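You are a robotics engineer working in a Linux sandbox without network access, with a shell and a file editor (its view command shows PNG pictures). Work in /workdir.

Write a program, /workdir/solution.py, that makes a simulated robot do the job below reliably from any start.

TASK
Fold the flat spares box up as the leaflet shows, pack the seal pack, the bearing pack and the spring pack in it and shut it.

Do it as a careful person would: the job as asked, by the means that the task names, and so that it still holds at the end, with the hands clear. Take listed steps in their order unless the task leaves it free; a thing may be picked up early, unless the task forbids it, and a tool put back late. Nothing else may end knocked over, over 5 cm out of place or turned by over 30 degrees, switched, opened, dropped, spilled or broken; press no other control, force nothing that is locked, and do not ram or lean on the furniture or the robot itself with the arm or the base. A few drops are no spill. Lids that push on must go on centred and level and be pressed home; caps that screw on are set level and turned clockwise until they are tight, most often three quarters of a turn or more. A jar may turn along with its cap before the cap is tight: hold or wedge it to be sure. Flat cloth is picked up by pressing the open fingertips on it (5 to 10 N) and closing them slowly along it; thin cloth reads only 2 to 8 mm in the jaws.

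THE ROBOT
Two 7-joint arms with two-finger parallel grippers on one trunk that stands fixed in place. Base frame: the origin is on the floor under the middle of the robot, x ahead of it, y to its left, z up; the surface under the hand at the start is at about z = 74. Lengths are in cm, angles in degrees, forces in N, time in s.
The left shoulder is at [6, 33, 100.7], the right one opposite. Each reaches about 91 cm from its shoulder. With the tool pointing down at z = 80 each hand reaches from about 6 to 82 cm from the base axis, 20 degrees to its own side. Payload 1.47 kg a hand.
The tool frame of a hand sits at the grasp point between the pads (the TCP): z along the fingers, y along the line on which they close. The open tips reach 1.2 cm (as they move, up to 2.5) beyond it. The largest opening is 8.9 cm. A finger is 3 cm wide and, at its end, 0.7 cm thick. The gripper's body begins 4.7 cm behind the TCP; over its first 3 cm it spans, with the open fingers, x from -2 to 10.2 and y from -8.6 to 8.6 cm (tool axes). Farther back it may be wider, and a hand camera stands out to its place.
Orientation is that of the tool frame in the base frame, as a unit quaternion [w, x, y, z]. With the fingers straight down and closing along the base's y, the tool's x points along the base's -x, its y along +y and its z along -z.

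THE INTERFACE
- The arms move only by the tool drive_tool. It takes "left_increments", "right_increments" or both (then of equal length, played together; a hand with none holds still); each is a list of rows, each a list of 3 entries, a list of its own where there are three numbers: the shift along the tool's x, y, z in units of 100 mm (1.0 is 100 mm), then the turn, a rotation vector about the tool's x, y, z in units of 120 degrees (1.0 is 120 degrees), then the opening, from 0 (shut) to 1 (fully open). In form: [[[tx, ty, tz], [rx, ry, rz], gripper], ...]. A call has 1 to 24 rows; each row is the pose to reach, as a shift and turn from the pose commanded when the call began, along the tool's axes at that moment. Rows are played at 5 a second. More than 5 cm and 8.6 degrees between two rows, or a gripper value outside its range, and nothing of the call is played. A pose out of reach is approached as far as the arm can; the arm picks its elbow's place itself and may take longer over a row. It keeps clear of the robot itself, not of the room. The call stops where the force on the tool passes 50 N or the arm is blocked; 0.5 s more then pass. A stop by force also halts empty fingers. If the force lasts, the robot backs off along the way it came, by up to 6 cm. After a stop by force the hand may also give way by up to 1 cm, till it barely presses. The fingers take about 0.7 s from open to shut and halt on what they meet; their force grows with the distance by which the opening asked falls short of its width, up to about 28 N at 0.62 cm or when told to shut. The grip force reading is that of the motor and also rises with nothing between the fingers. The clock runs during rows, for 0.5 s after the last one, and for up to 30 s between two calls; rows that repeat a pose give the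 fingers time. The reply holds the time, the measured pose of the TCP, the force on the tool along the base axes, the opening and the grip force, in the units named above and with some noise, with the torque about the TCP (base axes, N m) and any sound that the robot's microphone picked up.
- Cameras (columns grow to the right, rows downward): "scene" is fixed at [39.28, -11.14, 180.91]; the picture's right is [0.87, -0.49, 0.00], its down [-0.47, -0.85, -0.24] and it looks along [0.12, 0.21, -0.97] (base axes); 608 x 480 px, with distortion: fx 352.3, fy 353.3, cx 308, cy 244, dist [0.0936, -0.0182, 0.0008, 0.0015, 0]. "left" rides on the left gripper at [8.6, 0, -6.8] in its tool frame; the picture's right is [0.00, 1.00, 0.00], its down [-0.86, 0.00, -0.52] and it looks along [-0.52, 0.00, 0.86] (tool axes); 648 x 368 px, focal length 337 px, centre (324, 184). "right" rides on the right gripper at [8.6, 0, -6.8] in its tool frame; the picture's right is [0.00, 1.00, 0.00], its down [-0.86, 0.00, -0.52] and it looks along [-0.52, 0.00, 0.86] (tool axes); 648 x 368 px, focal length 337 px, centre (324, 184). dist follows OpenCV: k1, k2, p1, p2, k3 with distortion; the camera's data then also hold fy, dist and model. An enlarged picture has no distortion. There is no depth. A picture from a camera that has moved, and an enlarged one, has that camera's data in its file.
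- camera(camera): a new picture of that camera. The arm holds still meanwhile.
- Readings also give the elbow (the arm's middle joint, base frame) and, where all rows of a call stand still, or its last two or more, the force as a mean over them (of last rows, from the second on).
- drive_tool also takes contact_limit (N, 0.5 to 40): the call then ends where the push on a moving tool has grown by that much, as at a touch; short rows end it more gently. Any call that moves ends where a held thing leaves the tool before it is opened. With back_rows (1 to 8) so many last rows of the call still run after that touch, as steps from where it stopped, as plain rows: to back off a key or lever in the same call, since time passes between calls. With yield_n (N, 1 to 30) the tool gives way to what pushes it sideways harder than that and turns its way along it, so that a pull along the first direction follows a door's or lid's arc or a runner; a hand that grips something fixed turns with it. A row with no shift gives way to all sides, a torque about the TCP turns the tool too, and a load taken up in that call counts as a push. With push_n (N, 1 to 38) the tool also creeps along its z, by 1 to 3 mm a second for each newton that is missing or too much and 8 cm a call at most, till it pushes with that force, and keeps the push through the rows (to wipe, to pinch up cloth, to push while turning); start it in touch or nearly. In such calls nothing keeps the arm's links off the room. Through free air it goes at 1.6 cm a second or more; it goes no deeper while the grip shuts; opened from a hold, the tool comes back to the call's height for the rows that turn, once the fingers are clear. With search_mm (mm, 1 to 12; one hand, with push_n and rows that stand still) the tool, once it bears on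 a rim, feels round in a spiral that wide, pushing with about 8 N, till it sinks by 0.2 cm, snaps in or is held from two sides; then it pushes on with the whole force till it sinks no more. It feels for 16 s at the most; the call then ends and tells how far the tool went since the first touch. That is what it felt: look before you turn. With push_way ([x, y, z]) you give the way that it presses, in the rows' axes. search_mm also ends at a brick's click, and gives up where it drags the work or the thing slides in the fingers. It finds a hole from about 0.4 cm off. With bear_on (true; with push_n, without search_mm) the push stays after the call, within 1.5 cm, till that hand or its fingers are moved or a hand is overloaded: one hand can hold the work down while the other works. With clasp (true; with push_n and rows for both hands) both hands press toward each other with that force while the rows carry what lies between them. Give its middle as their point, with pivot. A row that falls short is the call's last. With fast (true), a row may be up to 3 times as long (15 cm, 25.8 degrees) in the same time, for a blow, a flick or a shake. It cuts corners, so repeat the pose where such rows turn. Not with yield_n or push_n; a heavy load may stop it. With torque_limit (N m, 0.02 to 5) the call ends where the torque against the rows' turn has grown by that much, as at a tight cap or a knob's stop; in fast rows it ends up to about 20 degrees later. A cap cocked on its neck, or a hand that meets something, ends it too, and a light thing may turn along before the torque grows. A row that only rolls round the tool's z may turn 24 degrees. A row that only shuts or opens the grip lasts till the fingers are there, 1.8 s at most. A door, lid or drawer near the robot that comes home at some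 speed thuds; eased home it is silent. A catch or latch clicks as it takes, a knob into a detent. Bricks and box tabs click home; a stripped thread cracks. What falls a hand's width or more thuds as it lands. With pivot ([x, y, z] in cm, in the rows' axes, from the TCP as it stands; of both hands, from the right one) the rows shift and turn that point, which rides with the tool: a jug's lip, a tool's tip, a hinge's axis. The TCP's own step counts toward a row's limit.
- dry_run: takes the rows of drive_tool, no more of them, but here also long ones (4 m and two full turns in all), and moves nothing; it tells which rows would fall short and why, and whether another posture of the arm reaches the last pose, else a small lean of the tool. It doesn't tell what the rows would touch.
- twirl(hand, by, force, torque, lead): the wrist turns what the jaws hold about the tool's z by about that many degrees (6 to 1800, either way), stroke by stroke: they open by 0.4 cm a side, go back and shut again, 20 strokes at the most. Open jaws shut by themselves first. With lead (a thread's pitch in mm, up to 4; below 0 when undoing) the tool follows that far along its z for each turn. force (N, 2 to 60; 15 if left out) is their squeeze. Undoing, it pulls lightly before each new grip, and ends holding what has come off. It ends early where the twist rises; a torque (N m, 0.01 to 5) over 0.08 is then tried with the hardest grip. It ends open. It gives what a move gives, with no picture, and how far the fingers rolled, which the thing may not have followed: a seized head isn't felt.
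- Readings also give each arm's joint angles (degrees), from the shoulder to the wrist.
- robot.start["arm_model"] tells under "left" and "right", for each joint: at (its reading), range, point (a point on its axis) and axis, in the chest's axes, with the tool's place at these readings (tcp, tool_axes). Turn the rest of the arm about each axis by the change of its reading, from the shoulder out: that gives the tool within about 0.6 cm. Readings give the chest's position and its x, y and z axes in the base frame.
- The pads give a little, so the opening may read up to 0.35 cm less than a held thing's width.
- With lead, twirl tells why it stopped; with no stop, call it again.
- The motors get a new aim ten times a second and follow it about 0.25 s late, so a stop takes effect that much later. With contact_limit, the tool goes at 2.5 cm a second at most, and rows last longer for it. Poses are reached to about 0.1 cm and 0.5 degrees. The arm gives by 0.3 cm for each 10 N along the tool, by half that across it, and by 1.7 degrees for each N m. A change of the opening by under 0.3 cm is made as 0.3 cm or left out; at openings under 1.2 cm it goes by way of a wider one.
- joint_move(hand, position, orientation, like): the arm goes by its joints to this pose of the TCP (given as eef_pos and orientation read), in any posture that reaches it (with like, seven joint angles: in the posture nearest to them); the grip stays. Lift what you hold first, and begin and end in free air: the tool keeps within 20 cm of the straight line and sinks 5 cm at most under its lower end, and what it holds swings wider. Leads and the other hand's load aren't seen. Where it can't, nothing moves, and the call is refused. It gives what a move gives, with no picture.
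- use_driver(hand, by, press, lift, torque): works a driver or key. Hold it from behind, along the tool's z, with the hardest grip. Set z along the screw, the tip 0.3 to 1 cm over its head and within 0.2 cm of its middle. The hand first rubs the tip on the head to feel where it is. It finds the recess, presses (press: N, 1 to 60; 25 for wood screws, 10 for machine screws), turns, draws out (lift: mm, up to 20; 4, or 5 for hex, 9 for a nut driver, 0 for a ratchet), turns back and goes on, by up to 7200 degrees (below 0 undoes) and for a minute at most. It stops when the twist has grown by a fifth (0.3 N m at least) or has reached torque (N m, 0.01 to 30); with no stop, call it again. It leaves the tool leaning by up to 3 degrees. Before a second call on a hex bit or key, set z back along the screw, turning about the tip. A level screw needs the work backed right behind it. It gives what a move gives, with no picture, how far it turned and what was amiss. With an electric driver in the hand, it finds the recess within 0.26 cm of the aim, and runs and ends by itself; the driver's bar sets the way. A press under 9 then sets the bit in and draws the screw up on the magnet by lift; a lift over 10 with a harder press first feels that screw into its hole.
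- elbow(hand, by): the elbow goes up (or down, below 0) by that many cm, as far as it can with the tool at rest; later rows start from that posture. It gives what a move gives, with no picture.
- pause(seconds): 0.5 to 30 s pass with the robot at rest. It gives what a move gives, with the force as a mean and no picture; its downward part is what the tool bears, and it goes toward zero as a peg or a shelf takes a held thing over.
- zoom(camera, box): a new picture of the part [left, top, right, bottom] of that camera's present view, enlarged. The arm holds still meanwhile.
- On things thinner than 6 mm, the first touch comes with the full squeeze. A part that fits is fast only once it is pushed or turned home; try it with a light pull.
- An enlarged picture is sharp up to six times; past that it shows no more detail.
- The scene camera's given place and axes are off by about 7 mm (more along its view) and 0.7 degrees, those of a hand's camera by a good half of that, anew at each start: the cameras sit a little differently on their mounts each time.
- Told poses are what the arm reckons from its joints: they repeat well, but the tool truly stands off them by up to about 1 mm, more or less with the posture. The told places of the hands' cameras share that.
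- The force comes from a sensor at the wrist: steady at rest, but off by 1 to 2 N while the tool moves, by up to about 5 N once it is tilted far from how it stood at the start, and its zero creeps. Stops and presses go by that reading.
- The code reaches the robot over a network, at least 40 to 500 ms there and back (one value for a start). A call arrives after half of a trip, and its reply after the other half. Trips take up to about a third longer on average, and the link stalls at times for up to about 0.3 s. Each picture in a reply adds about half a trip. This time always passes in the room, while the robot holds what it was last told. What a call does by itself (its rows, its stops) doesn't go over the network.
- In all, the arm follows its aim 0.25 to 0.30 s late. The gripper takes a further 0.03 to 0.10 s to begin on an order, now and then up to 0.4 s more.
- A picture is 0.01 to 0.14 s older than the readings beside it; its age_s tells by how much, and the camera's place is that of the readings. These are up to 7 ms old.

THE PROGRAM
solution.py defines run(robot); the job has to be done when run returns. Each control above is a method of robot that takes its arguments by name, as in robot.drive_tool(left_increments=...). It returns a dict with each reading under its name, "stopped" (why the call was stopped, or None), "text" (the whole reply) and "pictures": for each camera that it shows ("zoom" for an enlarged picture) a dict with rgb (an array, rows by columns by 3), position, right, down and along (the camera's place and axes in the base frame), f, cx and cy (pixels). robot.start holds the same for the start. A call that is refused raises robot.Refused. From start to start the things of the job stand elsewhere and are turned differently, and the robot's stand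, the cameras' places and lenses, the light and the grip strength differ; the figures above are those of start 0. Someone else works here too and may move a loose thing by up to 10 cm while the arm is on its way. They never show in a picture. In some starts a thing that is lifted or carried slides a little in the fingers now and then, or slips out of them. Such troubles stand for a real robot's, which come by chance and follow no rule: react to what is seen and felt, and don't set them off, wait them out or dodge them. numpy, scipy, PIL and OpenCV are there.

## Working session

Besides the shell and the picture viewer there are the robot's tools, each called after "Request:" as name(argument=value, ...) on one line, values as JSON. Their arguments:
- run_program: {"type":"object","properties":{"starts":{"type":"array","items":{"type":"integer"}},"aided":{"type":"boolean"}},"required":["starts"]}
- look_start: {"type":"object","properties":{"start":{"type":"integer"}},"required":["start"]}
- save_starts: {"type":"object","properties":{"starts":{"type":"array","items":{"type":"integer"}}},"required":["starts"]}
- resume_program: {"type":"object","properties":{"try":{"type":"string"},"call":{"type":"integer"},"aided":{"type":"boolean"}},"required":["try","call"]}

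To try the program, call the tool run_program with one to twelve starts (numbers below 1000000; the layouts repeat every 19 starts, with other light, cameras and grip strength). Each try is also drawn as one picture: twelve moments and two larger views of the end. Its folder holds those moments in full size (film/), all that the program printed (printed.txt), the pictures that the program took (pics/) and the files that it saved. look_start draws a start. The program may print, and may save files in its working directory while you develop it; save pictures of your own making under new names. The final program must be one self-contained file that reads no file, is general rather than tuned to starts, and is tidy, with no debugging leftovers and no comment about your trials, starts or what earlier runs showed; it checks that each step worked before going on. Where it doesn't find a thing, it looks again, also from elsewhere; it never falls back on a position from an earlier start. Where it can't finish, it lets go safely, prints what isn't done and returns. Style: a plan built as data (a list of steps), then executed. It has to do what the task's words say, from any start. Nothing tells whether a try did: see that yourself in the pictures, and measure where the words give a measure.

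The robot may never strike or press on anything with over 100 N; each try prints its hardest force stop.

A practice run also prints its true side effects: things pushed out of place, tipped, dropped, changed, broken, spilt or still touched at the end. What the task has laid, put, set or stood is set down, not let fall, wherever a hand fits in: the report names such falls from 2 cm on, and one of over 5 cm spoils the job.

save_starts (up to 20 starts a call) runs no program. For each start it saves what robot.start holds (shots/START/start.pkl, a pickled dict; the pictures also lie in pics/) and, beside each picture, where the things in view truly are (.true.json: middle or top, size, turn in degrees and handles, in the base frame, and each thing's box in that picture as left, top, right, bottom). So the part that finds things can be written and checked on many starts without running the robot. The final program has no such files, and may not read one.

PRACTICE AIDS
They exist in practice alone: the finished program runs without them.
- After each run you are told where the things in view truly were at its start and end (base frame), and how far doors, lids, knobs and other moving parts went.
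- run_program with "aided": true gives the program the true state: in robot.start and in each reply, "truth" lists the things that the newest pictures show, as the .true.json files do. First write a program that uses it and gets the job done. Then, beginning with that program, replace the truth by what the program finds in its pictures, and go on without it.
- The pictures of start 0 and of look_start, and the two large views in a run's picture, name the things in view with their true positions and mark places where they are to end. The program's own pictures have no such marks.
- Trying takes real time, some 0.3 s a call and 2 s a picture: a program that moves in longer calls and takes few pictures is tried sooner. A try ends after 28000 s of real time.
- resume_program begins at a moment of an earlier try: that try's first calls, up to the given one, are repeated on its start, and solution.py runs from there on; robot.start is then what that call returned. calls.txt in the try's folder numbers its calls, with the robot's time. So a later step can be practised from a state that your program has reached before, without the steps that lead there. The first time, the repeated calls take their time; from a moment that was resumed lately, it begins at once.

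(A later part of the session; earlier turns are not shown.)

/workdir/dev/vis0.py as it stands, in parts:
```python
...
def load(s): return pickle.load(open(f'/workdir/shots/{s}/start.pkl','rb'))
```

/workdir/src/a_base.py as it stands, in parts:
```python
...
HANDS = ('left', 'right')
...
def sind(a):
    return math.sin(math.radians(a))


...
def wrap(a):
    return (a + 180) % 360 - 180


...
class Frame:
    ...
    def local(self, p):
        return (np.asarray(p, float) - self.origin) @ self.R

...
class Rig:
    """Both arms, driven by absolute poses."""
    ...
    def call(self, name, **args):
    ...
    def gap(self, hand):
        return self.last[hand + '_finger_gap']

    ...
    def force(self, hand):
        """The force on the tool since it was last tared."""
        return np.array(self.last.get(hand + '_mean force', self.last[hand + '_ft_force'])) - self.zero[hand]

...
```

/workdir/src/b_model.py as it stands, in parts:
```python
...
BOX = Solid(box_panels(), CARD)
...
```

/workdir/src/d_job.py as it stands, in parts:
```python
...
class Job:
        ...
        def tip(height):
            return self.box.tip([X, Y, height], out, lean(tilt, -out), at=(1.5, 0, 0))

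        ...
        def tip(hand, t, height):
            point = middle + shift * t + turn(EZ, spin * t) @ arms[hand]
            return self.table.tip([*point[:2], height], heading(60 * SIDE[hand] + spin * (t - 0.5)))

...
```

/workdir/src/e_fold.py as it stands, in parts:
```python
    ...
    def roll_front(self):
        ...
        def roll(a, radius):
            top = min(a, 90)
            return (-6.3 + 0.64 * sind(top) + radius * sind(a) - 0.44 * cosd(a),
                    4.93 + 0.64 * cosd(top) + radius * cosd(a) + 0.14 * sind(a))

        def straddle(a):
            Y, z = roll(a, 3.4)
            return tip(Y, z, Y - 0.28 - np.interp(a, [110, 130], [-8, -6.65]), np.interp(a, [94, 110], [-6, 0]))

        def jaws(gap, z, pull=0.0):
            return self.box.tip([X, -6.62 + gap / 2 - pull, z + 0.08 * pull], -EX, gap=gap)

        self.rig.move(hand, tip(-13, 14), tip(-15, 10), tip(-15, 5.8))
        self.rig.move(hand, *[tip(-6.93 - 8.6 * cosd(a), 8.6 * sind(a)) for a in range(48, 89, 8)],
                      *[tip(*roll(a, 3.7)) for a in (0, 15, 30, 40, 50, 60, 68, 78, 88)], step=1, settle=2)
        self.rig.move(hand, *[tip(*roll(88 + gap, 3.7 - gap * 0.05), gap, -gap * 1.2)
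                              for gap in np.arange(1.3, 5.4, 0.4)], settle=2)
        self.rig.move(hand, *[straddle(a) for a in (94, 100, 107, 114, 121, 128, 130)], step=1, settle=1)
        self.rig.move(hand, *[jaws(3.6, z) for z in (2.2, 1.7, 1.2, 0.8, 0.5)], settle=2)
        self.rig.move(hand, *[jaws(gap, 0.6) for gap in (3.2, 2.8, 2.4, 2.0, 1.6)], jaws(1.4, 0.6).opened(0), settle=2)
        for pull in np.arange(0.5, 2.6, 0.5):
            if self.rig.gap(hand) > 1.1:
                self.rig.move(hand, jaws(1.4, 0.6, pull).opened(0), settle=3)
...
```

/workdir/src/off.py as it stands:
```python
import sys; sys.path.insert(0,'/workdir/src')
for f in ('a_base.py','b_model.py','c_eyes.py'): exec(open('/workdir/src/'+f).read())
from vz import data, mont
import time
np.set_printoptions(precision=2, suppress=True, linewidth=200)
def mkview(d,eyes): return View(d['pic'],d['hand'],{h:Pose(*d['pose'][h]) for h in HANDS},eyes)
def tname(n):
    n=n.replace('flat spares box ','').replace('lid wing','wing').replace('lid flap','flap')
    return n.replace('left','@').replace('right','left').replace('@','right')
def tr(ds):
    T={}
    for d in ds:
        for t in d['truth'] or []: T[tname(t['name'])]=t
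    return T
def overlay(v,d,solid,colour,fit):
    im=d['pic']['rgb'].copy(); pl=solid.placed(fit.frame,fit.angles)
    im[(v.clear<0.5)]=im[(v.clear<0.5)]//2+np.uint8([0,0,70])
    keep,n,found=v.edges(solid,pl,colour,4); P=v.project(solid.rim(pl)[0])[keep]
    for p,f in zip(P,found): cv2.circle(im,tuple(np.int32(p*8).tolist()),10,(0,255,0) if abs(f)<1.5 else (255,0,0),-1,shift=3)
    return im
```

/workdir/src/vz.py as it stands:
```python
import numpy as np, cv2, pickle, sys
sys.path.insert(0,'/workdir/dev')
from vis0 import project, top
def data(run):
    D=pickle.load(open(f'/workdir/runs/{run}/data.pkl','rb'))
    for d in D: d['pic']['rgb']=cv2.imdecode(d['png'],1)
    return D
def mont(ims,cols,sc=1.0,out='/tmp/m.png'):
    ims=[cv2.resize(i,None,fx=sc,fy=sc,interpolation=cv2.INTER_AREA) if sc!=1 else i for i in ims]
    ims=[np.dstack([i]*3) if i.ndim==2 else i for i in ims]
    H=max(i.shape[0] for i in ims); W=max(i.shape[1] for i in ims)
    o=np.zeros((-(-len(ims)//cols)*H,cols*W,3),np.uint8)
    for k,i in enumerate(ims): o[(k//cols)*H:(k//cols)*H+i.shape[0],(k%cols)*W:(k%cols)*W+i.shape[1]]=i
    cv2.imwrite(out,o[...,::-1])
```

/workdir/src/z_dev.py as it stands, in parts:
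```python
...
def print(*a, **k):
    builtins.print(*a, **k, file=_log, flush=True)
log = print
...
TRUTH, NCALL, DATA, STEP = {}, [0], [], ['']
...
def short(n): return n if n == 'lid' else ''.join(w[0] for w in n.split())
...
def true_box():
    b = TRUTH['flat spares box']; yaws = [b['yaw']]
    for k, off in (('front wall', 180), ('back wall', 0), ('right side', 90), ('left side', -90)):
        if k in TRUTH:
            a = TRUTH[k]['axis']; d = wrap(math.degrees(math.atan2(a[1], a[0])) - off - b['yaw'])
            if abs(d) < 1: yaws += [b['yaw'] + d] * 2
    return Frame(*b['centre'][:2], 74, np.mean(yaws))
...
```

```bash
cd /workdir/src; ./sm 054 | cut -c1-2600
```

```text
== 054_start0 bias  <0 fbp> (57,10,247) <8 spa> ![9] STOP right hand out of reach, approached as far as the arm can: row 18 (row 18: joint 7 at its end (1 is at the shoulder); short by 1.2   !set the packs aside: right hand out of reach, approached as far as the arm can: row 18 (row 18: joint 7 at its end (1 is at the shoulder); short by 1.   ![11] STOP right hand out of reach, approached as far as the arm can: row 3 (row 3: joint 7 at its end (1 is at the shoulder); short by 1.0 c   !set the packs aside: right hand out of reach, approached as far as the arm can: row 3 (row 3: joint 7 at its end (1 is at the shoulder); short by 1.0 ![12] STOP right hand out of reach, approached as far as the arm can: row 2 (row 2: joint 7 at its end (1 is at the shoulder); short by 1.8 c   !set the packs aside: right hand out of reach, approached as far as the arm can: row 2 (row 2: joint 7 at its end (1 is at the shoulder); short by 1.8 ![13] STOP right hand out of reach, approached as far as the arm can: row 2 (row 2: joint 7 at its end (1 is at the shoulder); short by 2.5 c   !set the packs aside: right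 hand out of reach, approached as far as the arm can: row 2 (row 2: joint 7 at its end (1 is at the shoulder); short by 2.5 ![14] STOP right hand out of reach, approached as far as the arm can: row 2 (row 2: joint 7 at its end (1 is at the shoulder); short by 1.8 c   !set the packs aside: right hand out of reach, approached as far as the arm can: row 2 (row 2: joint 7 at its end (1 is at the shoulder); short by 1.8 ![15] STOP right hand out of reach, approached as far as the arm can: row 2 (row 2: joint 7 at its end (1 is at the shoulder); short by 2.6 c   !set the packs aside: right hand out of reach, approached as far as the arm can: row 2 (row 2: joint 7 at its end (1 is at the shoulder); short by 2.6 ![16] STOP right hand out of reach, approached as far as the arm can: row 2 (row 2: joint 7 at its end (1 is at the shoulder); short by 1.8 c   !set the packs aside: right hand out of reach, approached as far as the arm can: row 2 (row 2: joint 7 at its end (1 is at the shoulder); short by 1.8 ![17] STOP right hand out of reach, approached as far as the arm can: row 2 (row 2: joint 7 at its end (1 is at the shoulder); short by 2.7 c   !set the packs aside: right hand out of reach, approached as far as the arm can: row 2 (row 2: joint 7 at its end (1 is at the shoulder); short by 2.7 ![18] STOP right hand out of reach, approached as far as the arm can: row 2 (row 2: joint 7 at its end (1 is at the shoulder); short by 1.8 c   !set the packs aside: right hand out of reach,

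== 054_start14 bias [ 0.04 -0.1  -0.05] <0 fbp> (64,1,348) <8 spa> <35 tfbltr> (58,-12,346) (58,-13,728) (58,-13,1113) (59,-12,1141) (60,-10,1167) (55,-9,1170) <83 ccofb> <96 frsu> rs 82(+1); <116 flsu> ls 3(+6); !fold the left side up: it did not work ls 82(+2); <153 flfei> ls 78(+1) lfe 84(+3); <160 flbei> lfe 84(+3) lbe 97; <167 frfei> lfe 84(+3); lfe 84(+3) rfe 80(+2); <181 frbei> lfe 84(+3) rs 79 rbe 94(+1); <188 ffwu> ![196] STOP right hand out of reach, approached as far as the arm can: row 8 (row 8: the arm is stretched; short by 0.6 cm and 0.0 degrees)   !fold the front wall up: right hand out of reach, approached as far as the arm can: row 8 (row 8: the arm is stretched; short by 0.6 cm and 0.0 degrees   ![198] STOP right hand out of reach, approached as far as the arm can: row 2 (row 2: the arm is stretched; short by 1.8 cm and 0.0 degrees)   !fold the front wall up: right hand out of reach, approached as far as the arm can: row 2 (row 2: the arm is stretched; short by 1.8 cm and 0.0 degrees   ![200] STOP stopped in row 2 (left hand): the force on the tool changed by as much as was asked; the commanded pose now lies on the row's line   !fold the front wall up: stopped in row 2 (left hand): the force on the tool changed by as much as was asked; the commanded pose now lies on the row's ![202] STOP right hand out of reach, approached as far as the arm can: row 1 (row 1: the arm is stretched; short by 0.6 cm and 0.0 degrees)   !fold the front wall up: right hand out of reach, approached as far as the arm can: row 1 (row 1: the arm is stretched; short by 0.6 cm and 0.0 degrees   ![209] STOP right hand out of reach, approached as far as the arm can: row 1 (row 1: the arm is stretched; short by 0.9 cm and 0.0 degrees)   !fold the front wall up: right hand out of reach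, approached as far as the arm can: row 1 (row 1: the arm is stretched; short by 0.9 cm and 0.0 degrees   ![211] STOP right hand out of reach, approached as far as the arm can: row 1 (row 1: the arm is stretched; short by 1.0 cm and 0.0 degrees)   !fold the front wall up: right hand out of reach, approached as far as the arm can: row 1 (row 1: the arm is stretched; short by 1.0 cm and 0.0 degrees   ![213] STOP stopped in row 2 (left hand): the force on the tool changed by as much as was asked; the commanded pose now lies on the row's line   !fold the front wall up: stopped in row 2 (left hand): the force on the tool changed by as much as was asked; the commanded pose now lies on the row's ![215] STOP right hand out of reach, approached as far as the arm can: row 1 (row 1: the arm is stre

== 054_start16 bias [ 0.11 -0.03  0.  ] <0 fbp> (52,16,82) <8 spa> <35 tfbltr> (52,4,90) (52,-4,91) (52,-9,90) <59 ccofb> <72 frsu> rs 82; <92 flsu> ls 80; <115 flfei> lfe 83(+3); <122 flbei> lbe 93(+1); <129 frfei> rfe 81(+3); <143 frbei> rs 78 rfe 81(+3) rbe 94(+1); <150 ffwu> rfe 81(+3); fw 46(-1) wt 4(+1) iw 1(+3) ls 76(+1) rfe 81(+3); <180 riwolit> iw 1(+4) rfe 81(+3); ![199] STOP stopped in row 3 (right hand): the held thing left the tool; the commanded pose is now the measured one   ![202] STOP stopped in row 1 (right hand): the held thing left the tool; the commanded pose is now the measured one [218 sh0.56/231 e[0.15, -0.04, -0.0]] fw 20(+69) iw 5(+93) ls 80(+9) lfe 77(+13) rs 82(+7) rfe 81(+9); !roll the inner wall over and lock its tabs: it did not work [223 sh0.60/127 e[0.11, -0.12, 0.0]] fw 20(+69) wt 59(+22) iw 5(+93) ls 80(+9) lfe 77(+13) rs 82(+7) rfe 81(+9); [247 sh0.56/225 e[0.14, -0.05, 0.0]] fw 20(+69) iw 5(+93) ls 80(+9) lfe 75(+15) rs 81(+9) rfe 81(+9); !roll the inner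 wall over and lock its tabs: it did not work [252 sh0.61/135 e[0.14, -0.11, 0.2]] fw 20(+69) wt 55(+26) iw 5(+93) ls 80(+9) lfe 75(+15) rs 81(+9) rfe 81(+9); [276 sh0.56/225 e[0.07, -0.03, 0.2]] fw 20(+69) iw 5(+93) ls 80(+9) lfe 73(+17) rs 80(+9) rfe 81(+9); !roll the inner wall over and lock its tabs: it did not work   !Not done: roll the inner wall over and lock its tabs; fold the back wall and the lid up; fold the wings up; fold the left wing in; fold the right wing

== 054_start18 bias [ 0.08  0.02 -0.4 ] <0 fbp> (53,-4,203) <8 spa> <26 tfbltr> (47,-5,203) (48,-5,179) (48,-5,158) (50,-6,131) (52,-8,99) (52,-9,89) <74 ccofb> <87 frsu> rs 82; <107 flsu> ls 81(+1); <129 flfei> lfe 83(+2); <136 flbei> ls 78 lbe 97(+2); <143 frfei> rs 78 rfe 84(+1); <157 frbei> rbe 95(+2); <164 ffwu> fw 47(-2); <193 riwolit> ![214] STOP stopped in row 1 (right hand): the held thing left the tool; the commanded pose is now the measured one   ![216] STOP stopped in row 2 (right hand): the held thing left the tool; the commanded pose is now the measured one [230 sh0.59/237 e[0.08, 0.01, -0.6]] wt 60(+20) iw 8(+90) ls 81(+8) lfe 79(+11) rs 82(+7) rfe 84(+6); !roll the inner wall over and lock its tabs: it did not work [235 sh0.65/146 e[-0.03, 0.04, -0.7]] fw 30(+60) wt 60(+20) iw 8(+90) ls 81(+8) lfe 79(+11) rs 82(+7) rfe 84(+6); [259 sh0.57/233 e[0.05, -0.02, -0.3]] wt 48(+33) iw 6(+92) ls 82(+8) lfe 78(+12) rs 75(+14) rfe 82(+8); !roll the inner wall over and lock its tabs: it did not work [264 sh0.65/144 e[-0.01, 0.0, -0.6]] fw 29(+60) wt 48(+33) iw 6(+92) ls 82(+8) lfe 78(+12) rs 75(+14) rfe 82(+8); [288 sh0.57/233 e[0.08, 0.04, -0.6]] wt 47(+34) iw 5(+93) ls 82(+8) lfe 79(+11) rs 74(+15) rfe 81(+9); !roll the inner wall over and lock its tabs: it did not work   !Not done: roll the inner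 wall over and lock its tabs; fold the back wall and the lid up; fold the wings up; fold the left wing in; fold the right wing

== 054_start4 bias [ 0.02 -0.01 -0.2 ] <0 fbp> (53,-16,268) <8 spa> <36 tfbltr> (49,-10,268) (49,-8,240) (49,-6,205) (51,-5,179) (52,-6,156) (53,-6,127) (55,-8,96) (53,-9,90) <100 ccofb> <113 frsu> rs 82(+1); <133 flsu> ls 81(+1); <156 flfei> ls 78(+1) lfe 81(+4); <163 flbei> lfe 81(+4) lbe 96; <170 frfei> lfe 81(+4); lfe 81(+4) rfe 52(+3); !fold the right front ear in: it did not work lfe 81(+4) rs 78 rfe 94(+4); <191 frbei> lfe 81(+4) rfe 94(+3) rbe 96; <198 ffwu> rfe 94(+3); fw 0(-1); !fold the front wall up: it did not work fw 0(-1) rfe 94(+3); !fold the front wall up: it did not work fw 0(-1) rfe 94(+3); !fold the front wall up: it did not work fw 0(-1) rfe 94(+3); !fold the front wall up: it did not work   !Not done: fold the front wall up; roll the inner wall over and lock its tabs; fold the back wall and the lid up; fold the wings up; fold the left wing

== 054_start5 bias [ 0.03 -0.01  0.1 ] <0 fbp> (57,-5,124) <8 spa> <14 tfbltr> (52,-6,126) (52,-8,96) (52,-9,90) <38 ccofb> <51 frsu> rs 82(+1); <71 flsu> ls 3(+1); !fold the left side up: it did not work ls 82(+1); <108 flfei> lfe 52(+2); !fold the left front ear in: it did not work ls 75(+1) lfe 94(+2); <122 flbei> lbe 96; <129 frfei> rs 78 rfe 84(+2); <143 frbei> rbe 96(+3); <150 ffwu> ![153] STOP left hand out of reach, approached as far as the arm can: row 10 (row 10: joint 7 at its end (1 is at the shoulder); short by 1.5   !fold the front wall up: left hand out of reach, approached as far as the arm can: row 10 (row 10: joint 7 at its end (1 is at the shoulder); short by ![159] STOP left hand out of reach, approached as far as the arm can: row 10 (row 10: joint 7 at its end (1 is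 at the shoulder); short by 1.5   !fold the front wall up: left hand out of reach, approached as far as the arm can: row 10 (row 10: joint 7 at its end (1 is at the shoulder); short by ![165] STOP left hand out of reach, approached as far as the arm can: row 10 (row 10: joint 7 at its end (1 is at the shoulder); short by 1.5   !fold the front wall up: left hand out of reach, approached as far as the arm can: row 10 (row 10: joint 7 at its end (1 is at the shoulder); short by ![171] STOP left hand out of reach, approached as far as the arm can: row 10 (row 10: joint 7 at its end (1 is at the shoulder); short by 1.5   !fold the front wall up: left hand out of reach, approached as far as the arm can: row 10 (row 10: joint 7 at its end (1 is at the shoulder); short by !Not done: fold the front wall up; roll the inner wall over and lock its tabs; fold the back wall and the lid up; fold the wings up; fold the left wing
```

```bash
cd /workdir && for s in 4 5; do echo == $s; grep -A60 'fold the right side' runs/054_start$s/log.txt | head -32 | cut -c1-110 | grep -v '^\[' | sed 's/look //; s/err.*|/|/' | tr '\n' ' '; echo; done; python3 - <<'E'
import pickle
S=pickle.load(open('/workdir/runs/054_start0/states.pkl','rb')); m=pickle.loads(list(S.values())[0])['model'][0]
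for h in m: print(h,m[h]['range'],m[h]['at'],m[h]['axis'],m[h]['point'])
E
cat runs/054_start4/printed.txt | tail -3; head -3 runs/054_start4/calls.txt; grep -o 'hardest.*' runs/054*/printed.txt
```

```text
== 4
  [118] 0.98/203 at 53.1 -9.1 90 |   [133] 0.98/164 at 53.3 -9.1 90 | rs 82(+1)   [140] 0.79/169 at 53.2 -8.9 90 |   [156] 0.81/153 at 53.6 -9.2 90 | ls 81(+1)   [163] 0.80/152 at 53.6 -9.2 90 | ls 78(+1) lfe 81(+4)   [170] 0.78/142 at 53.7 -9.2 90 | lfe 81(+4) lbe 96(+0)   [177] 0.99/165 at 53.8 -9.4 90 | lfe 81(+4)   [184] 0.07/11 0.95/175 at 52.1 -9.7 437 | lfe 81(+4) rfe 52(+3) fold the right front ear in: it did not work   [191] 0.93/164 at 52.2 -9.6 437 | lfe 81(+4) rs 78(+0) rfe 94(+4)   [198] 0.96/164 at 52.3 -9.7 437 | lfe 81(+4) rfe 94(+3) rbe 96(+0)   [205] 0.96/151 at 52.3 -9.4 437 | rfe 94(+3)   [227] 0.97/155 at 52.6 -9.7 437 | fw 0(-1) fold the front wall up: it did not work   [249] 0.98/154 at 52.6 -9.7 437 | fw 0(-1) rfe 94(+3) fold the front wall up: it did not work   [271] 0.97/158 at 52.7 -9.7 437 | fw 0(-1) rfe 94(+3) fold the front wall up: it did not work   [293] 0.97/153 at 52.7 -9.8 437 | fw 0(-1) rfe 94(+3) fold the front wall up: it did not work Not done: fold the front wall up; roll the inner wall over and lock its tabs; fold the back wall and the lid u 
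== 5
  [56] 1.00/190 at 52.9 -9.4 90 |   [71] 1.00/169 at 53.2 -9.3 90 | rs 82(+1)   [78] 0.85/165 at 53.2 -9.2 90 |   [93] 0.84/158 at 53.6 -9.6 90 | ls 3(+1) fold the left side up: it did not work   [108] 0.83/146 at 53.8 -9.7 89 | ls 82(+1)   [115] 0.78/151 at 52.1 -9.3 100 | lfe 52(+2) fold the left front ear in: it did not work   [122] 0.78/149 at 52.2 -9.3 100 | ls 75(+1) lfe 94(+2)   [129] 0.79/143 at 52.3 -9.3 100 | lbe 96(+0)   [136] 0.99/171 at 52.3 -9.6 100 |   [143] 0.99/168 at 52.4 -9.7 100 | rs 78(-0) rfe 84(+2)   [150] 0.98/162 at 52.5 -9.8 101 | rbe 96(+3)    [153] STOP left hand out of reach, approached as far as the arm can: row 10 (row 10: joint 7 at its end (1  fold the front wall up: left hand out of reach, approached as far as the arm can: row 10 (row 10: joint 7 at i   [158] 0.88/302 at 52.5 -9.7 101 |    [159] STOP left hand out of reach, approached as far as the arm can: row 10 (row 10: joint 7 at its end (1  fold the front wall up: left hand out of reach, approached as far as the arm can: row 10 (row 10: joint 7 at i   [164] 0.87/300 at 52.5 -9.6 101 |    [165] STOP left hand out of reach, approached as far as the arm can: row 10 (row 10: joint 7 at its end (1  fold the front wall up: left hand out of reach, approached as far as the arm can: row 10 (row 10: joint 7 at i   [170] 0.83/284 at 52.5 -9.6 101 |    [171] STOP left hand out of reach, approached as far as the arm can: row 10 (row 10: joint 7 at its end (1  fold the front wall up: left hand out of reach, approached as far as the arm can: row 10 (row 10: joint 7 at i   [176] 0.86/301 at 52.5 -9.7 101 | 
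left [[-175.0, 175.0], [-116.0, 118.0], [-175.0, 175.0], [-3.0, 181.0], [-175.0, 175.0], [-95.0, 178.0], [-175.0, 175.0]] [67.81, -24.9, -50.67, 122.4, -19.69, 74.89, -154.67] [[0.0, 0.0, -1.0], [0.9259, 0.3777, 0.0], [0.159, -0.3899, -0.907], [0.3219, 0.889, -0.3257], [-0.8732, 0.4117, 0.2608], [0.4263, 0.9046, -0.0005], [0.0003, 0.0004, 1.0]] [[6.0, 33.0, 0.0], [6.0, 33.0, 0.0], [1.34, 44.42, 26.58], [6.24, 43.16, 27.98], [38.98, 30.62, 26.09], [38.98, 30.62, 26.09], [45.86, 27.37, 16.39]]
right [[-175.0, 175.0], [-116.0, 118.0], [-175.0, 175.0], [-3.0, 181.0], [-175.0, 175.0], [-95.0, 178.0], [-175.0, 175.0]] [43.03, -8.7, -13.91, 111.83, -2.16, 76.63, -150.23] [[0.0, 0.0, 1.0], [-0.6824, 0.731, 0.0], [-0.1105, -0.1032, 0.9885], [-0.4887, 0.8717, 0.0364], [0.8445, 0.483, -0.2314], [-0.4966, 0.868, -0.0003], [0.0, -0.0004, -1.0]] [[6.0, -33.0, 0.0], [6.0, -33.0, 0.0], [2.76, -36.02, 28.96], [7.3, -33.51, 29.73], [37.93, -16.33, 29.34], [37.93, -16.33, 29.34], [44.52, -12.56, 19.64]]
1 5.4 s joint_move
2 7.5 s joint_move
3 8.7 s drive_tool
```

```bash
cd /workdir/src && cat > /tmp/a.py <<'E'
from off import *
ims=[]
for r,c,h in (('5',93,'left'),('5',115,'left'),('4',184,'right'),('4',227,'right'),('16',218,'left'),('18',230,'right')):
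    D=data('054_start'+r); ims+=[d['pic']['rgb'] for d in D if d['call'] in (c,c-1) and d['hand']==h]
mont(ims,2,0.9)
E
./py /tmp/a.py; grep -n "def ear\|def fold_ear\|def roll" ../dev/*.py | head -20
```

```text
../dev/sk1.py:46:def fold_ear(g, B, h, sx, sy, over, r=4.0):
../dev/sk3.py:34:def fold_ear(g, B, h, sy, over=145, side=84, z=1.2):
../dev/sk3.py:167:def roller(g, B, h, X=0):
../dev/sk6.py:1:def ear2(g, B, h, sy, over=165, side=90, z=1.2, a0=45, dwell=12):
```

View /tmp/m.png

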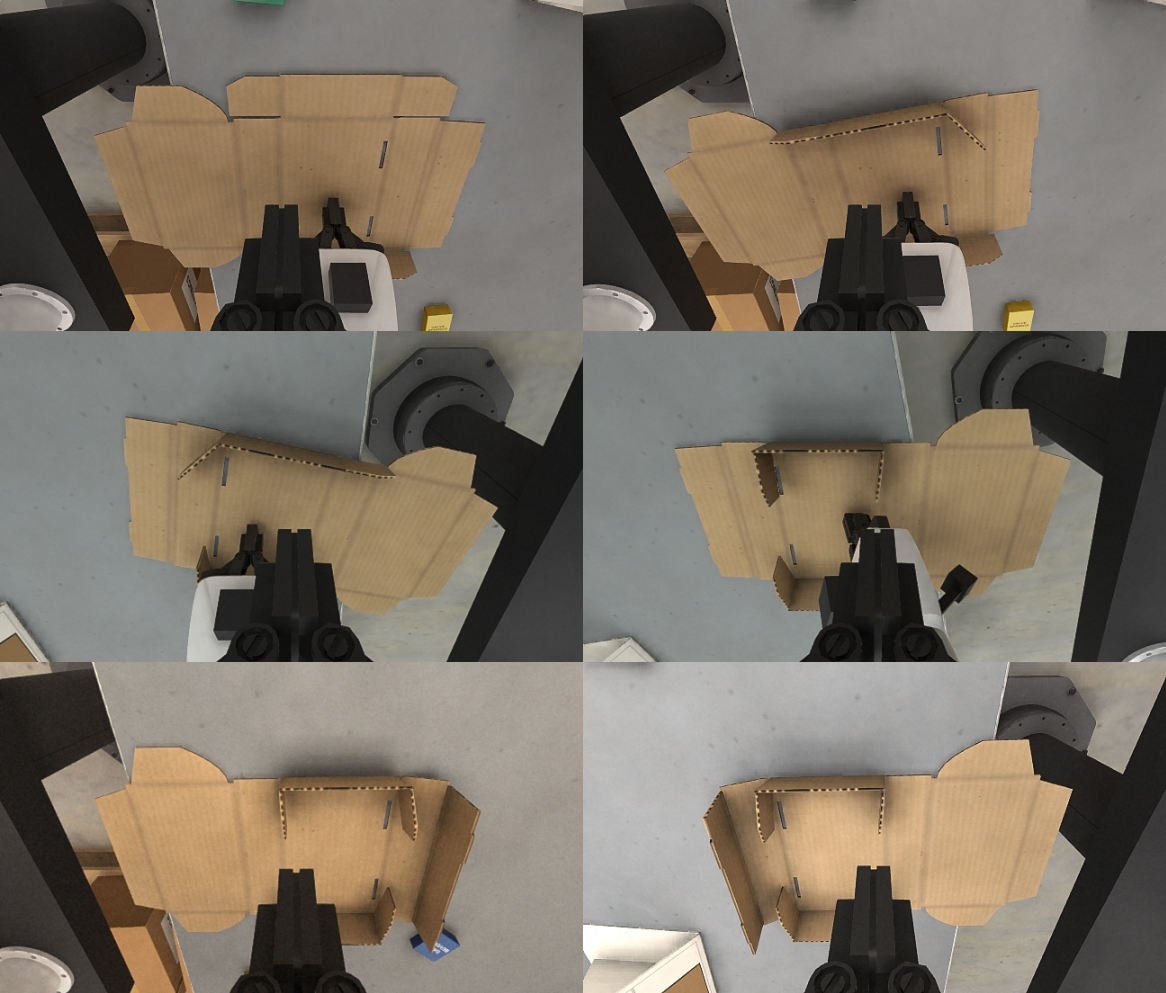

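```bash
cd /workdir/src
cat > x_trace.py <<'E'
TRACE, CHUNK, SHOW, LAST = globals().get('TRACE', ()), globals().get('CHUNK', 24), globals().get('SHOW', ()), globals().get('LAST')
JOB = [None]
_att2 = attempt
def attempt(job, step):
    JOB[0] = job
    ok = _att2(job, step._replace(tries=globals().get('TRIES', step.tries)))
    if LAST and LAST in step.name: raise SystemExit
    return ok
_run2 = run
def run(robot):
    try: _run2(robot)
    except SystemExit: pass
def trace(rig, hands, tag=''):
    job = JOB[0]; f = {h: rig.force(h) @ job.box.R for h in HANDS}; tips = {h: job.box.local(rig.tip(h)) for h in HANDS}
    for cam in globals().get('CAMS', ('scene',)): r = rig.call('camera', camera=cam)
    n = len(globals().get('CAMS', ('scene',)))
    s = ' '.join('%s %.0f' % (short(k), TRUTH[k]['now']) for k in BOX.hinges if k in TRUTH and TRUTH[k]['call'] > NCALL[0] - n and (short(k) in SHOW))
    if TRUTH.get('flat spares box', {}).get('call', 0) > NCALL[0] - n:
        t = true_box(); s += ' box %s %.0f' % (job.box.local(t.origin)[:2].round(1), wrap(t.yaw - job.box.yaw))
    log('  T%d' % NCALL[0], tag, *['%s %s g%.1f F%s' % (h[0], tips[h].round(1), rig.gap(h), f[h].round(0)) for h in hands], s)
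_go = Rig.go
def _trace_go(self, ways, step=4.0, settle=0, **k):
    if not any(w in STEP[0] for w in TRACE): return _go(self, ways, step=step, settle=settle, **k)
    n = max(map(len, ways.values())); chunk = 99 if 'push_n' in k else CHUNK
    for i in range(0, n, chunk):
        part = {h: w[i:i + chunk] or w[-1:] for h, w in ways.items()}
        _go(self, part, step=step, settle=settle if i + chunk >= n else 0, **k)
        if any(JOB[0].box.local(self.tip(h))[2] < globals().get('BELOW', 9.5) for h in ways): trace(self, list(ways))
Rig.go = _trace_go
E
cat > x_a.py <<'E'
TRACE=('roll the inner',); CHUNK=3; SHOW=('fw','wt','iw','lfe','rfe'); LAST='roll the inner'; TRIES=1; CAMS=('scene','right')
E
./mk 054_start16 "roll the inner" x_a.py x_trace.py
```

```text
roll the inner wall over and lock its tabs call 180
```

Request:
resume_program(try="054_start16", call=180, aided=true)

```text
start 16: the program ran to its end; ended at 442 s after 123 calls; force stops 0; side effects: none; picture: runs/055_start16/film.png
truly, at the start (base frame, cm): flat spares box middle [51.6, 16.2, 74.1], turned 82.0 degrees; seal pack middle [42.5, 41.0, 74.9], turned -66.0 degrees; flat spares box inside top [51.5, 16.2, 74.3], turned 82.0 degrees; bearing pack middle [46.4, -3.4, 74.9], turned 140.0 degrees; spring pack middle [44.4, -21.2, 74.9], turned -146.0 degrees; flat spares box left side middle [50.0, 3.7, 74.1], turned to 0.0 degrees (shut 90.0, open 0.0); flat spares box left back ear middle [41.3, 4.9, 74.1], turned to 0.0 degrees (shut 90.0, open 0.0); flat spares box left front ear middle [58.9, 2.6, 74.1], turned to -0.0 degrees (shut 90.0, open 0.0); flat spares box left lid wing middle [32.9, 7.1, 74.1], turned to 0.0 degrees (shut 90.0, open 0.0);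 flat spares box right lid wing middle [35.9, 29.9, 74.1], turned to 0.0 degrees (shut 90.0, open 0.0); flat spares box right back ear middle [44.6, 29.8, 74.1], turned to 0.0 degrees (shut 90.0, open 0.0); flat spares box lid middle [34.7, 18.5, 74.1], turned to -0.0 degrees (shut 90.0, open 0.0); flat spares box back wall middle [42.9, 17.4, 74.1], turned to -0.0 degrees (shut 90.0, open 0.0); flat spares box lid flap middle [26.9, 19.5, 74.1], turned to -0.0 degrees (shut 90.0, open 0.0); flat spares box front wall middle [60.4, 15.0, 74.1], turned to -0.0 degrees (shut 90.0, open 0.0); flat spares box right side middle [53.3, 28.6, 74.1], turned to 0.0 degrees (shut 90.0, open 0.0)
truly, at the end (base frame, cm): flat spares box middle [54.1, -9.4, 74.2], turned 91.0 degrees; seal pack middle [42.5, 41.0, 74.9], turned -66.0 degrees; flat spares box inside top [54.0, -9.4, 74.3], turned 91.0 degrees; bearing pack middle [69.8, -24.9, 74.9], turned 141.0 degrees; spring pack middle [44.6, -35.2, 74.9], turned -146.0 degrees; flat spares box right back ear middle [48.1, -1.6, 77.0], turned to 93.2 degrees (shut 90.0, open 0.0); flat spares box left back ear middle [48.4, -17.3, 76.9], turned to 94.0 degrees (shut 90.0, open 0.0); flat spares box right side middle [54.0, 1.1, 76.5], turned to 80.2 degrees (shut 90.0, open 0.0); flat spares box left side middle [54.3, -19.9, 76.6], turned to 82.1 degrees (shut 90.0, open 0.0); flat spares box right front ear middle [60.7, -1.6, 77.0], turned to 77.7 degrees (shut 90.0, open 0.0); flat spares box left front ear middle [60.8, -17.0, 76.9], turned to 80.7 degrees (shut 90.0, open 0.0); flat spares box left lid wing middle [36.9, -21.1, 74.2], turned to 0.0 degrees (shut 90.0, open 0.0); flat spares box right lid wing middle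 [36.6, 1.8, 74.2], turned to 0.0 degrees (shut 90.0, open 0.0); flat spares box back wall middle [45.3, -9.5, 74.2], turned to -0.3 degrees (shut 90.0, open 0.0); flat spares box inner wall middle [65.4, -9.3, 78.9], turned to 5.6 degrees (shut 90.0, open 0.0); flat spares box front wall middle [62.8, -9.3, 75.0], turned to 20.8 degrees (shut 90.0, open 0.0)
truly, parts that move: flat spares box left side turns from 90 (shut) to 0 (open) degrees: 0 at the start, 0 to 137.4 on the way, 82.1 at the end; flat spares box left back ear turns from 90 (shut) to 0 (open) degrees: 0 at the start, -6 to 158.9 on the way, 94 at the end; flat spares box left front ear turns from 90 (shut) to 0 (open) degrees: -0 at the start, -6 to 148.3 on the way, 80.7 at the end; flat spares box left lid wing turns from 90 (shut) to 0 (open) degrees: 0 at the start, 0 to 0 on the way, 0 at the end; flat spares box right lid wing turns from 90 (shut) to 0 (open) degrees: 0 at the start, 0 to 0 on the way, 0 at the end; flat spares box right back ear turns from 90 (shut) to 0 (open) degrees: 0 at the start, -0.2 to 156.5 on the way, 93.2 at the end; flat spares box lid turns from 90 (shut) to 0 (open) degrees: -0 at the start, -0 to 0.2 on the way, 0.2 at the end; flat spares box back wall turns from 90 (shut) to 0 (open) degrees: -0 at the start, -0.5 to -0 on the way, -0.3 at the end
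```

```bash
cd /workdir/src && ./lg | cut -c1-150 | tr -s ' '
```

```text
== runs/055_start16
[180] t=354 roll the inner wall over and lock its tabs
 T183 l [-0.3 3.2 7.1] g0.0 F[-0. 0. 0.] fw 46 wt 4 iw 1 lfe 83 rfe 81 box [0.1 0.2] -0
 T187 l [1.3 3.1 6.9] g0.0 F[-1. 0. 0.] fw 46 wt 4 iw 1 lfe 83 rfe 81 box [0.1 0.2] -0
 T190 l [1.3 3.1 1.2] g0.0 F[ 0. -0. 1.] fw 46 wt 4 iw 1 lfe 83 rfe 81 box [0.1 0.2] -0
 T193 l [1.2 2.9 0.8] g0.0 F[ 4. 6. 20.] fw 45 wt 4 iw 1 lfe 83 rfe 81 box [-0. 0.1] -0
 [195] look 0.93/173 at 54.1 -9.5 90 err 0.17 -0.09 0.3 | fw 45(-2) wt 4(+2) iw 1(+4) ls 76(+1) lfe 83(+3) lbe 93(+1) rs 77(-0) rfe 81(+3) rbe 94(-0)
 T198 r [ -2.4 -15. 5.7] g0.0 F[-0. -0. 0.] fw 45 wt 4 iw 1 lfe 83 rfe 81 box [-0.2 -0. ] -0
 T201 r [ -2.5 -10.7 7.7] g0.0 F[-0. -1. -1.] fw 70 wt 5 iw 2 lfe 84 rfe 84 box [-0.2 -0. ] -0
 T204 r [-2.5 -7.3 8.6] g0.0 F[-0. -1. -0.] fw 89 wt 6 iw 3 lfe 89 rfe 89 box [-0.2 -0. ] -0
 T207 r [-2.5 -4.6 8.8] g0.0 F[ 0. -3. 1.] fw 95 wt 14 iw 10 lfe 111 rfe 112 box [-0.3 -0. ] -0
 T210 r [-2.5 -2.9 7.5] g0.0 F[-1. -2. 3.] fw 96 wt 37 iw 13 lfe 120 rfe 119 box [-0.3 -0.1] -0
 T213 r [-2.5 -2.2 6.1] g0.0 F[-2. 1. 12.] fw 95 wt 55 iw 17 lfe 121 rfe 121 box [-0.3 -0.1] -0
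 T216 r [-2.5 -3.1 5.9] g2.2 F[-3. 3. 11.] fw 95 wt 56 iw 18 lfe 122 rfe 122 box [-0.3 -0.1] -0
 T219 r [-2.4 -3.7 5.7] g3.4 F[-2. 3. 10.] fw 95 wt 58 iw 19 lfe 122 rfe 122 box [-0.3 -0.1] -0
 T222 r [-2.3 -4.3 5.6] g4.3 F[-2. 3. 7.] fw 93 wt 61 iw 18 lfe 120 rfe 120 box [-0.3 -0.1] -0
 T225 r [-2.3 -4.7 5.4] g5.5 F[0. 1. 4.] fw 93 wt 64 iw 15 lfe 120 rfe 119 box [-0.3 -0.1] -0
 T228 r [-2.3 -4.9 4.4] g5.8 F[0. 1. 4.] fw 81 wt 75 iw 17 lfe 104 rfe 101 box [-0.3 -0.1] -0
 T231 r [-2.3 -4.9 3.7] g4.2 F[ 0. -1. 9.] fw 91 wt 70 iw 15 lfe 106 rfe 102 box [-0.3 -0.1] -0
 T234 r [-2.3 -5. 3.7] g4.0 F[-1. -4. 9.] fw 91 wt 71 iw 15 lfe 105 rfe 102 box [-0.3 -0.1] -0
 T237 r [-2.3 -5.2 2.2] g4.2 F[ 1. -8. 8.] fw 91 wt 71 iw 12 lfe 97 rfe 95 box [-0.3 -0.1] -0
 T240 r [-2.3 -5.2 1.7] g4.2 F[-0. -6. 12.] fw 91 wt 70 iw 11 lfe 97 rfe 92 box [-0.3 -0.1] -0
 T243 r [-2.3 -5.4 1.4] g4.2 F[-0. -2. 10.] fw 89 wt 74 iw 12 lfe 95 rfe 90 box [-0.3 -0.1] -0
 T246 r [-2.3 -5.6 1.3] g4.2 F[-0. 1. 8.] fw 86 wt 78 iw 13 lfe 92 rfe 89 box [-0.3 -0.1] -0
 T249 r [-2.3 -6. 1.2] g4.2 F[-1. 3. 8.] fw 81 wt 82 iw 14 lfe 89 rfe 89 box [-0.3 -0.1] -0
 T252 r [-2.3 -6.4 1.1] g4.2 F[-1. 3. 7.] fw 76 wt 86 iw 15 lfe 88 rfe 88 box [-0.3 -0.1] -0
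 T255 r [-2.3 -6.8 1. ] g4.2 F[-1. 5. 6.] fw 71 wt 91 iw 15 lfe 88 rfe 88 box [-0.3 -0.1] -0
 T258 r [-2.3 -7.4 1.2] g4.1 F[-1. 4. 7.] fw 64 wt 94 iw 16 lfe 88 rfe 88 box [-0.3 -0.2] -0
 [259] STOP stopped in row 3 (right hand): the held thing left the tool; the commanded pose is now the measured one
 T262 r [-2.2 -8.3 1.6] g3.4 F[-3. 9. 16.] fw 56 wt 98 iw 15 lfe 88 rfe 88 box [-0.3 -0.2] 0
 T265 r [-2.3 -6.7 1.5] g3.5 F[ 1. -3. 14.] fw 78 wt 92 iw 10 lfe 104 rfe 101 box [-0.3 -0.2] 0
 [266] STOP stopped in row 3 (right hand): the held thing left the tool; the commanded pose is now the measured one
 T268 r [-2.2 -6.9 2.2] g3.4 F[-1. -0. 4.] fw 80 wt 83 iw 9 lfe 95 rfe 90 box [-0.3 -0.2] 0
 T271 r [-2.5 -6.1 6.7] g3.0 F[ 0. -1. 0.] fw 76 wt 64 iw 7 lfe 86 rfe 87 box [-0.3 -0.2] 0
 T274 r [-4. -6.1 5.6] g0.0 F[-0. 1. 5.] fw 61 wt 87 iw 13 lfe 86 rfe 85 box [-0.3 -0.2] 0
 T277 r [-4. -6.1 5. ] g0.0 F[-1. 2. 5.] fw 58 wt 98 iw 13 lfe 88 rfe 88 box [-0.3 -0.2] 0
 T280 r [-4. -6.2 5. ] g0.0 F[-3. 7. 18.] fw 58 wt 98 iw 13 lfe 88 rfe 88 box [-0.3 -0.2] 0
 T283 r [-4. -6. 7.4] g0.0 F[-0. -1. -5.] fw 65 wt 66 iw 8 lfe 84 rfe 85 box [-0.3 -0.2] 0
 T287 l [1.1 3.1 7.2] g0.0 F[ 1. -0. 0.] fw 54 wt 57 iw 7 lfe 83 rfe 82 box [-0.2 -0. ] 0
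 T291 l [ 4. -6.2 5.7] g0.0 F[2. 0. 3.] fw 26 wt 96 iw 12 lfe 83 rfe 81 box [-0.3 -0. ] 0
 T294 l [ 4. -6.3 4.6] g0.0 F[ 0. -0. 2.] fw 13 wt 110 iw 13 lfe 80 rfe 81 box [-0.3 -0. ] 0
 T297 l [ 4. -6.2 1. ] g0.0 F[-1. -1. -0.] fw 21 wt 59 iw 6 lfe 78 rfe 81 box [ 0.1 -0. ] 1
 T300 l [ 4. -6.1 8.9] g0.0 F[-1. -0. -4.] fw 21 wt 59 iw 6 lfe 78 rfe 81 box [ 0.1 -0. ] 1
 [303] look 0.54/218 0.55/225 at 54.2 -9.3 91 err 0.10 -0.10 0.2 | fw 21(+69) iw 6(+92) ls 80(+9) lfe 78(+12) rs 82(+7) rfe 81(+9)
roll the inner wall over and lock its tabs: it did not work
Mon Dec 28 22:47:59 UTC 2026
```

```bash
cd /workdir/src && cat > sub.py <<'E'
def sub(f,a,b):
    s=open('/workdir/src/'+f).read(); assert s.count(a)==1,(f,a,s.count(a)); open('/workdir/src/'+f,'w').write(s.replace(a,b))
def between(f,a,b,new):
    s=open('/workdir/src/'+f).read(); i=s.index(a); j=s.index(b,i+1); open('/workdir/src/'+f,'w').write(s[:i]+new+s[j:])
E
cat > /tmp/e.py <<'E'
from sub import *
sub('e_fold.py','''            top = min(a, 90)
            return (-6.3 + 0.64 * sind(top)''','''            top, crease = min(a, 90), np.interp(a, [46, 62, 105, 130], [-6.3, -7.0, -7.0, -6.4])
            return (crease + 0.64 * sind(top)''')
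sub('e_fold.py',"for a in (0, 15, 30, 40, 50, 60, 68, 78, 88)]","for a in (0, 15, 30, 40, 46, 54, 62, 70, 79, 88)]")
sub('e_fold.py',"np.interp(a, [110, 130], [-8, -6.65])","np.interp(a, [110, 130], [-8.3, -6.65])")
E
./py /tmp/e.py; cat > x_a.py <<'E'
TRACE=('roll the inner',); CHUNK=2; SHOW=('fw','wt','iw','lfe','rfe','ls','rs'); LAST='roll the inner'; TRIES=1; CAMS=('scene',); BELOW=9.5
E
sed -i "s/        if any(JOB\[0\].box.local(self.tip(h))\[2\] < globals().get('BELOW', 9.5) for h in ways)/        if any(JOB[0].box.local(self.tip(h))[2] < globals().get('BELOW', 9.5) and h in globals().get('WHO', HANDS) for h in ways)/" x_trace.py; echo "WHO=('right',)" >> x_a.py
./mk 054_start16 "roll the inner" x_a.py x_trace.py
```

```text
roll the inner wall over and lock its tabs call 180
```

Request:
resume_program(try="054_start16", call=180, aided=true)

```text
start 16: the program ran to its end; ended at 436 s after 93 calls; force stops 0; side effects: none; picture: runs/056_start16/film.png
truly, at the start (base frame, cm): flat spares box middle [51.6, 16.2, 74.1], turned 82.0 degrees; seal pack middle [42.5, 41.0, 74.9], turned -66.0 degrees; flat spares box inside top [51.5, 16.2, 74.3], turned 82.0 degrees; bearing pack middle [46.4, -3.4, 74.9], turned 140.0 degrees; spring pack middle [44.4, -21.2, 74.9], turned -146.0 degrees; flat spares box left side middle [50.0, 3.7, 74.1], turned to 0.0 degrees (shut 90.0, open 0.0); flat spares box left back ear middle [41.3, 4.9, 74.1], turned to 0.0 degrees (shut 90.0, open 0.0); flat spares box left front ear middle [58.9, 2.6, 74.1], turned to -0.0 degrees (shut 90.0, open 0.0); flat spares box left lid wing middle [32.9, 7.1, 74.1], turned to 0.0 degrees (shut 90.0, open 0.0); flat spares box right lid wing middle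 [35.9, 29.9, 74.1], turned to 0.0 degrees (shut 90.0, open 0.0); flat spares box right back ear middle [44.6, 29.8, 74.1], turned to 0.0 degrees (shut 90.0, open 0.0); flat spares box lid middle [34.7, 18.5, 74.1], turned to -0.0 degrees (shut 90.0, open 0.0); flat spares box back wall middle [42.9, 17.4, 74.1], turned to -0.0 degrees (shut 90.0, open 0.0); flat spares box lid flap middle [26.9, 19.5, 74.1], turned to -0.0 degrees (shut 90.0, open 0.0); flat spares box front wall middle [60.4, 15.0, 74.1], turned to -0.0 degrees (shut 90.0, open 0.0); flat spares box right side middle [53.3, 28.6, 74.1], turned to 0.0 degrees (shut 90.0, open 0.0)
truly, at the end (base frame, cm): flat spares box middle [55.3, -8.5, 74.2], turned 91.0 degrees; seal pack middle [42.5, 41.0, 74.9], turned -66.0 degrees; flat spares box inside top [55.2, -8.5, 74.3], turned 91.0 degrees; bearing pack middle [69.8, -24.9, 74.9], turned 141.0 degrees; spring pack middle [44.6, -35.2, 74.9], turned -146.0 degrees; flat spares box right back ear middle [49.3, -0.7, 77.0], turned to 93.2 degrees (shut 90.0, open 0.0); flat spares box right side middle [55.1, 2.1, 76.5], turned to 80.2 degrees (shut 90.0, open 0.0); flat spares box left back ear middle [49.6, -16.4, 76.9], turned to 94.0 degrees (shut 90.0, open 0.0); flat spares box left side middle [55.6, -19.0, 76.5], turned to 82.3 degrees (shut 90.0, open 0.0); flat spares box right front ear middle [61.6, -0.6, 77.0], turned to 83.2 degrees (shut 90.0, open 0.0); flat spares box left front ear middle [62.1, -15.9, 76.9], turned to 80.7 degrees (shut 90.0, open 0.0); flat spares box right lid wing middle [37.7, 2.6, 74.2], turned to 0.0 degrees (shut 90.0, open 0.0); flat spares box left lid wing middle [38.2, -20.3, 74.2], turned to 0.0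 degrees (shut 90.0, open 0.0); flat spares box back wall middle [46.5, -8.7, 74.2], turned to -0.0 degrees (shut 90.0, open 0.0); flat spares box inner wall middle [66.1, -8.2, 79.1], turned to 0.2 degrees (shut 90.0, open 0.0); flat spares box lid middle [38.2, -8.9, 74.2], turned to 0.2 degrees (shut 90.0, open 0.0)
truly, parts that move: flat spares box left side turns from 90 (shut) to 0 (open) degrees: 0 at the start, 0 to 90.5 on the way, 82.3 at the end; flat spares box left back ear turns from 90 (shut) to 0 (open) degrees: 0 at the start, 0 to 94.1 on the way, 94 at the end; flat spares box left front ear turns from 90 (shut) to 0 (open) degrees: -0 at the start, -0 to 121.3 on the way, 80.7 at the end; flat spares box left lid wing turns from 90 (shut) to 0 (open) degrees: 0 at the start, 0 to 0 on the way, 0 at the end; flat spares box right lid wing turns from 90 (shut) to 0 (open) degrees: 0 at the start, 0 to 0 on the way, 0 at the end; flat spares box right back ear turns from 90 (shut) to 0 (open) degrees: 0 at the start, 0 to 93.3 on the way, 93.2 at the end; flat spares box lid turns from 90 (shut) to 0 (open) degrees: -0 at the start, -0 to 0.2 on the way, 0.2 at the end; flat spares box back wall turns from 90 (shut) to 0 (open) degrees: -0 at the start, -0.6 to -0 on the way, -0 at the end
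```

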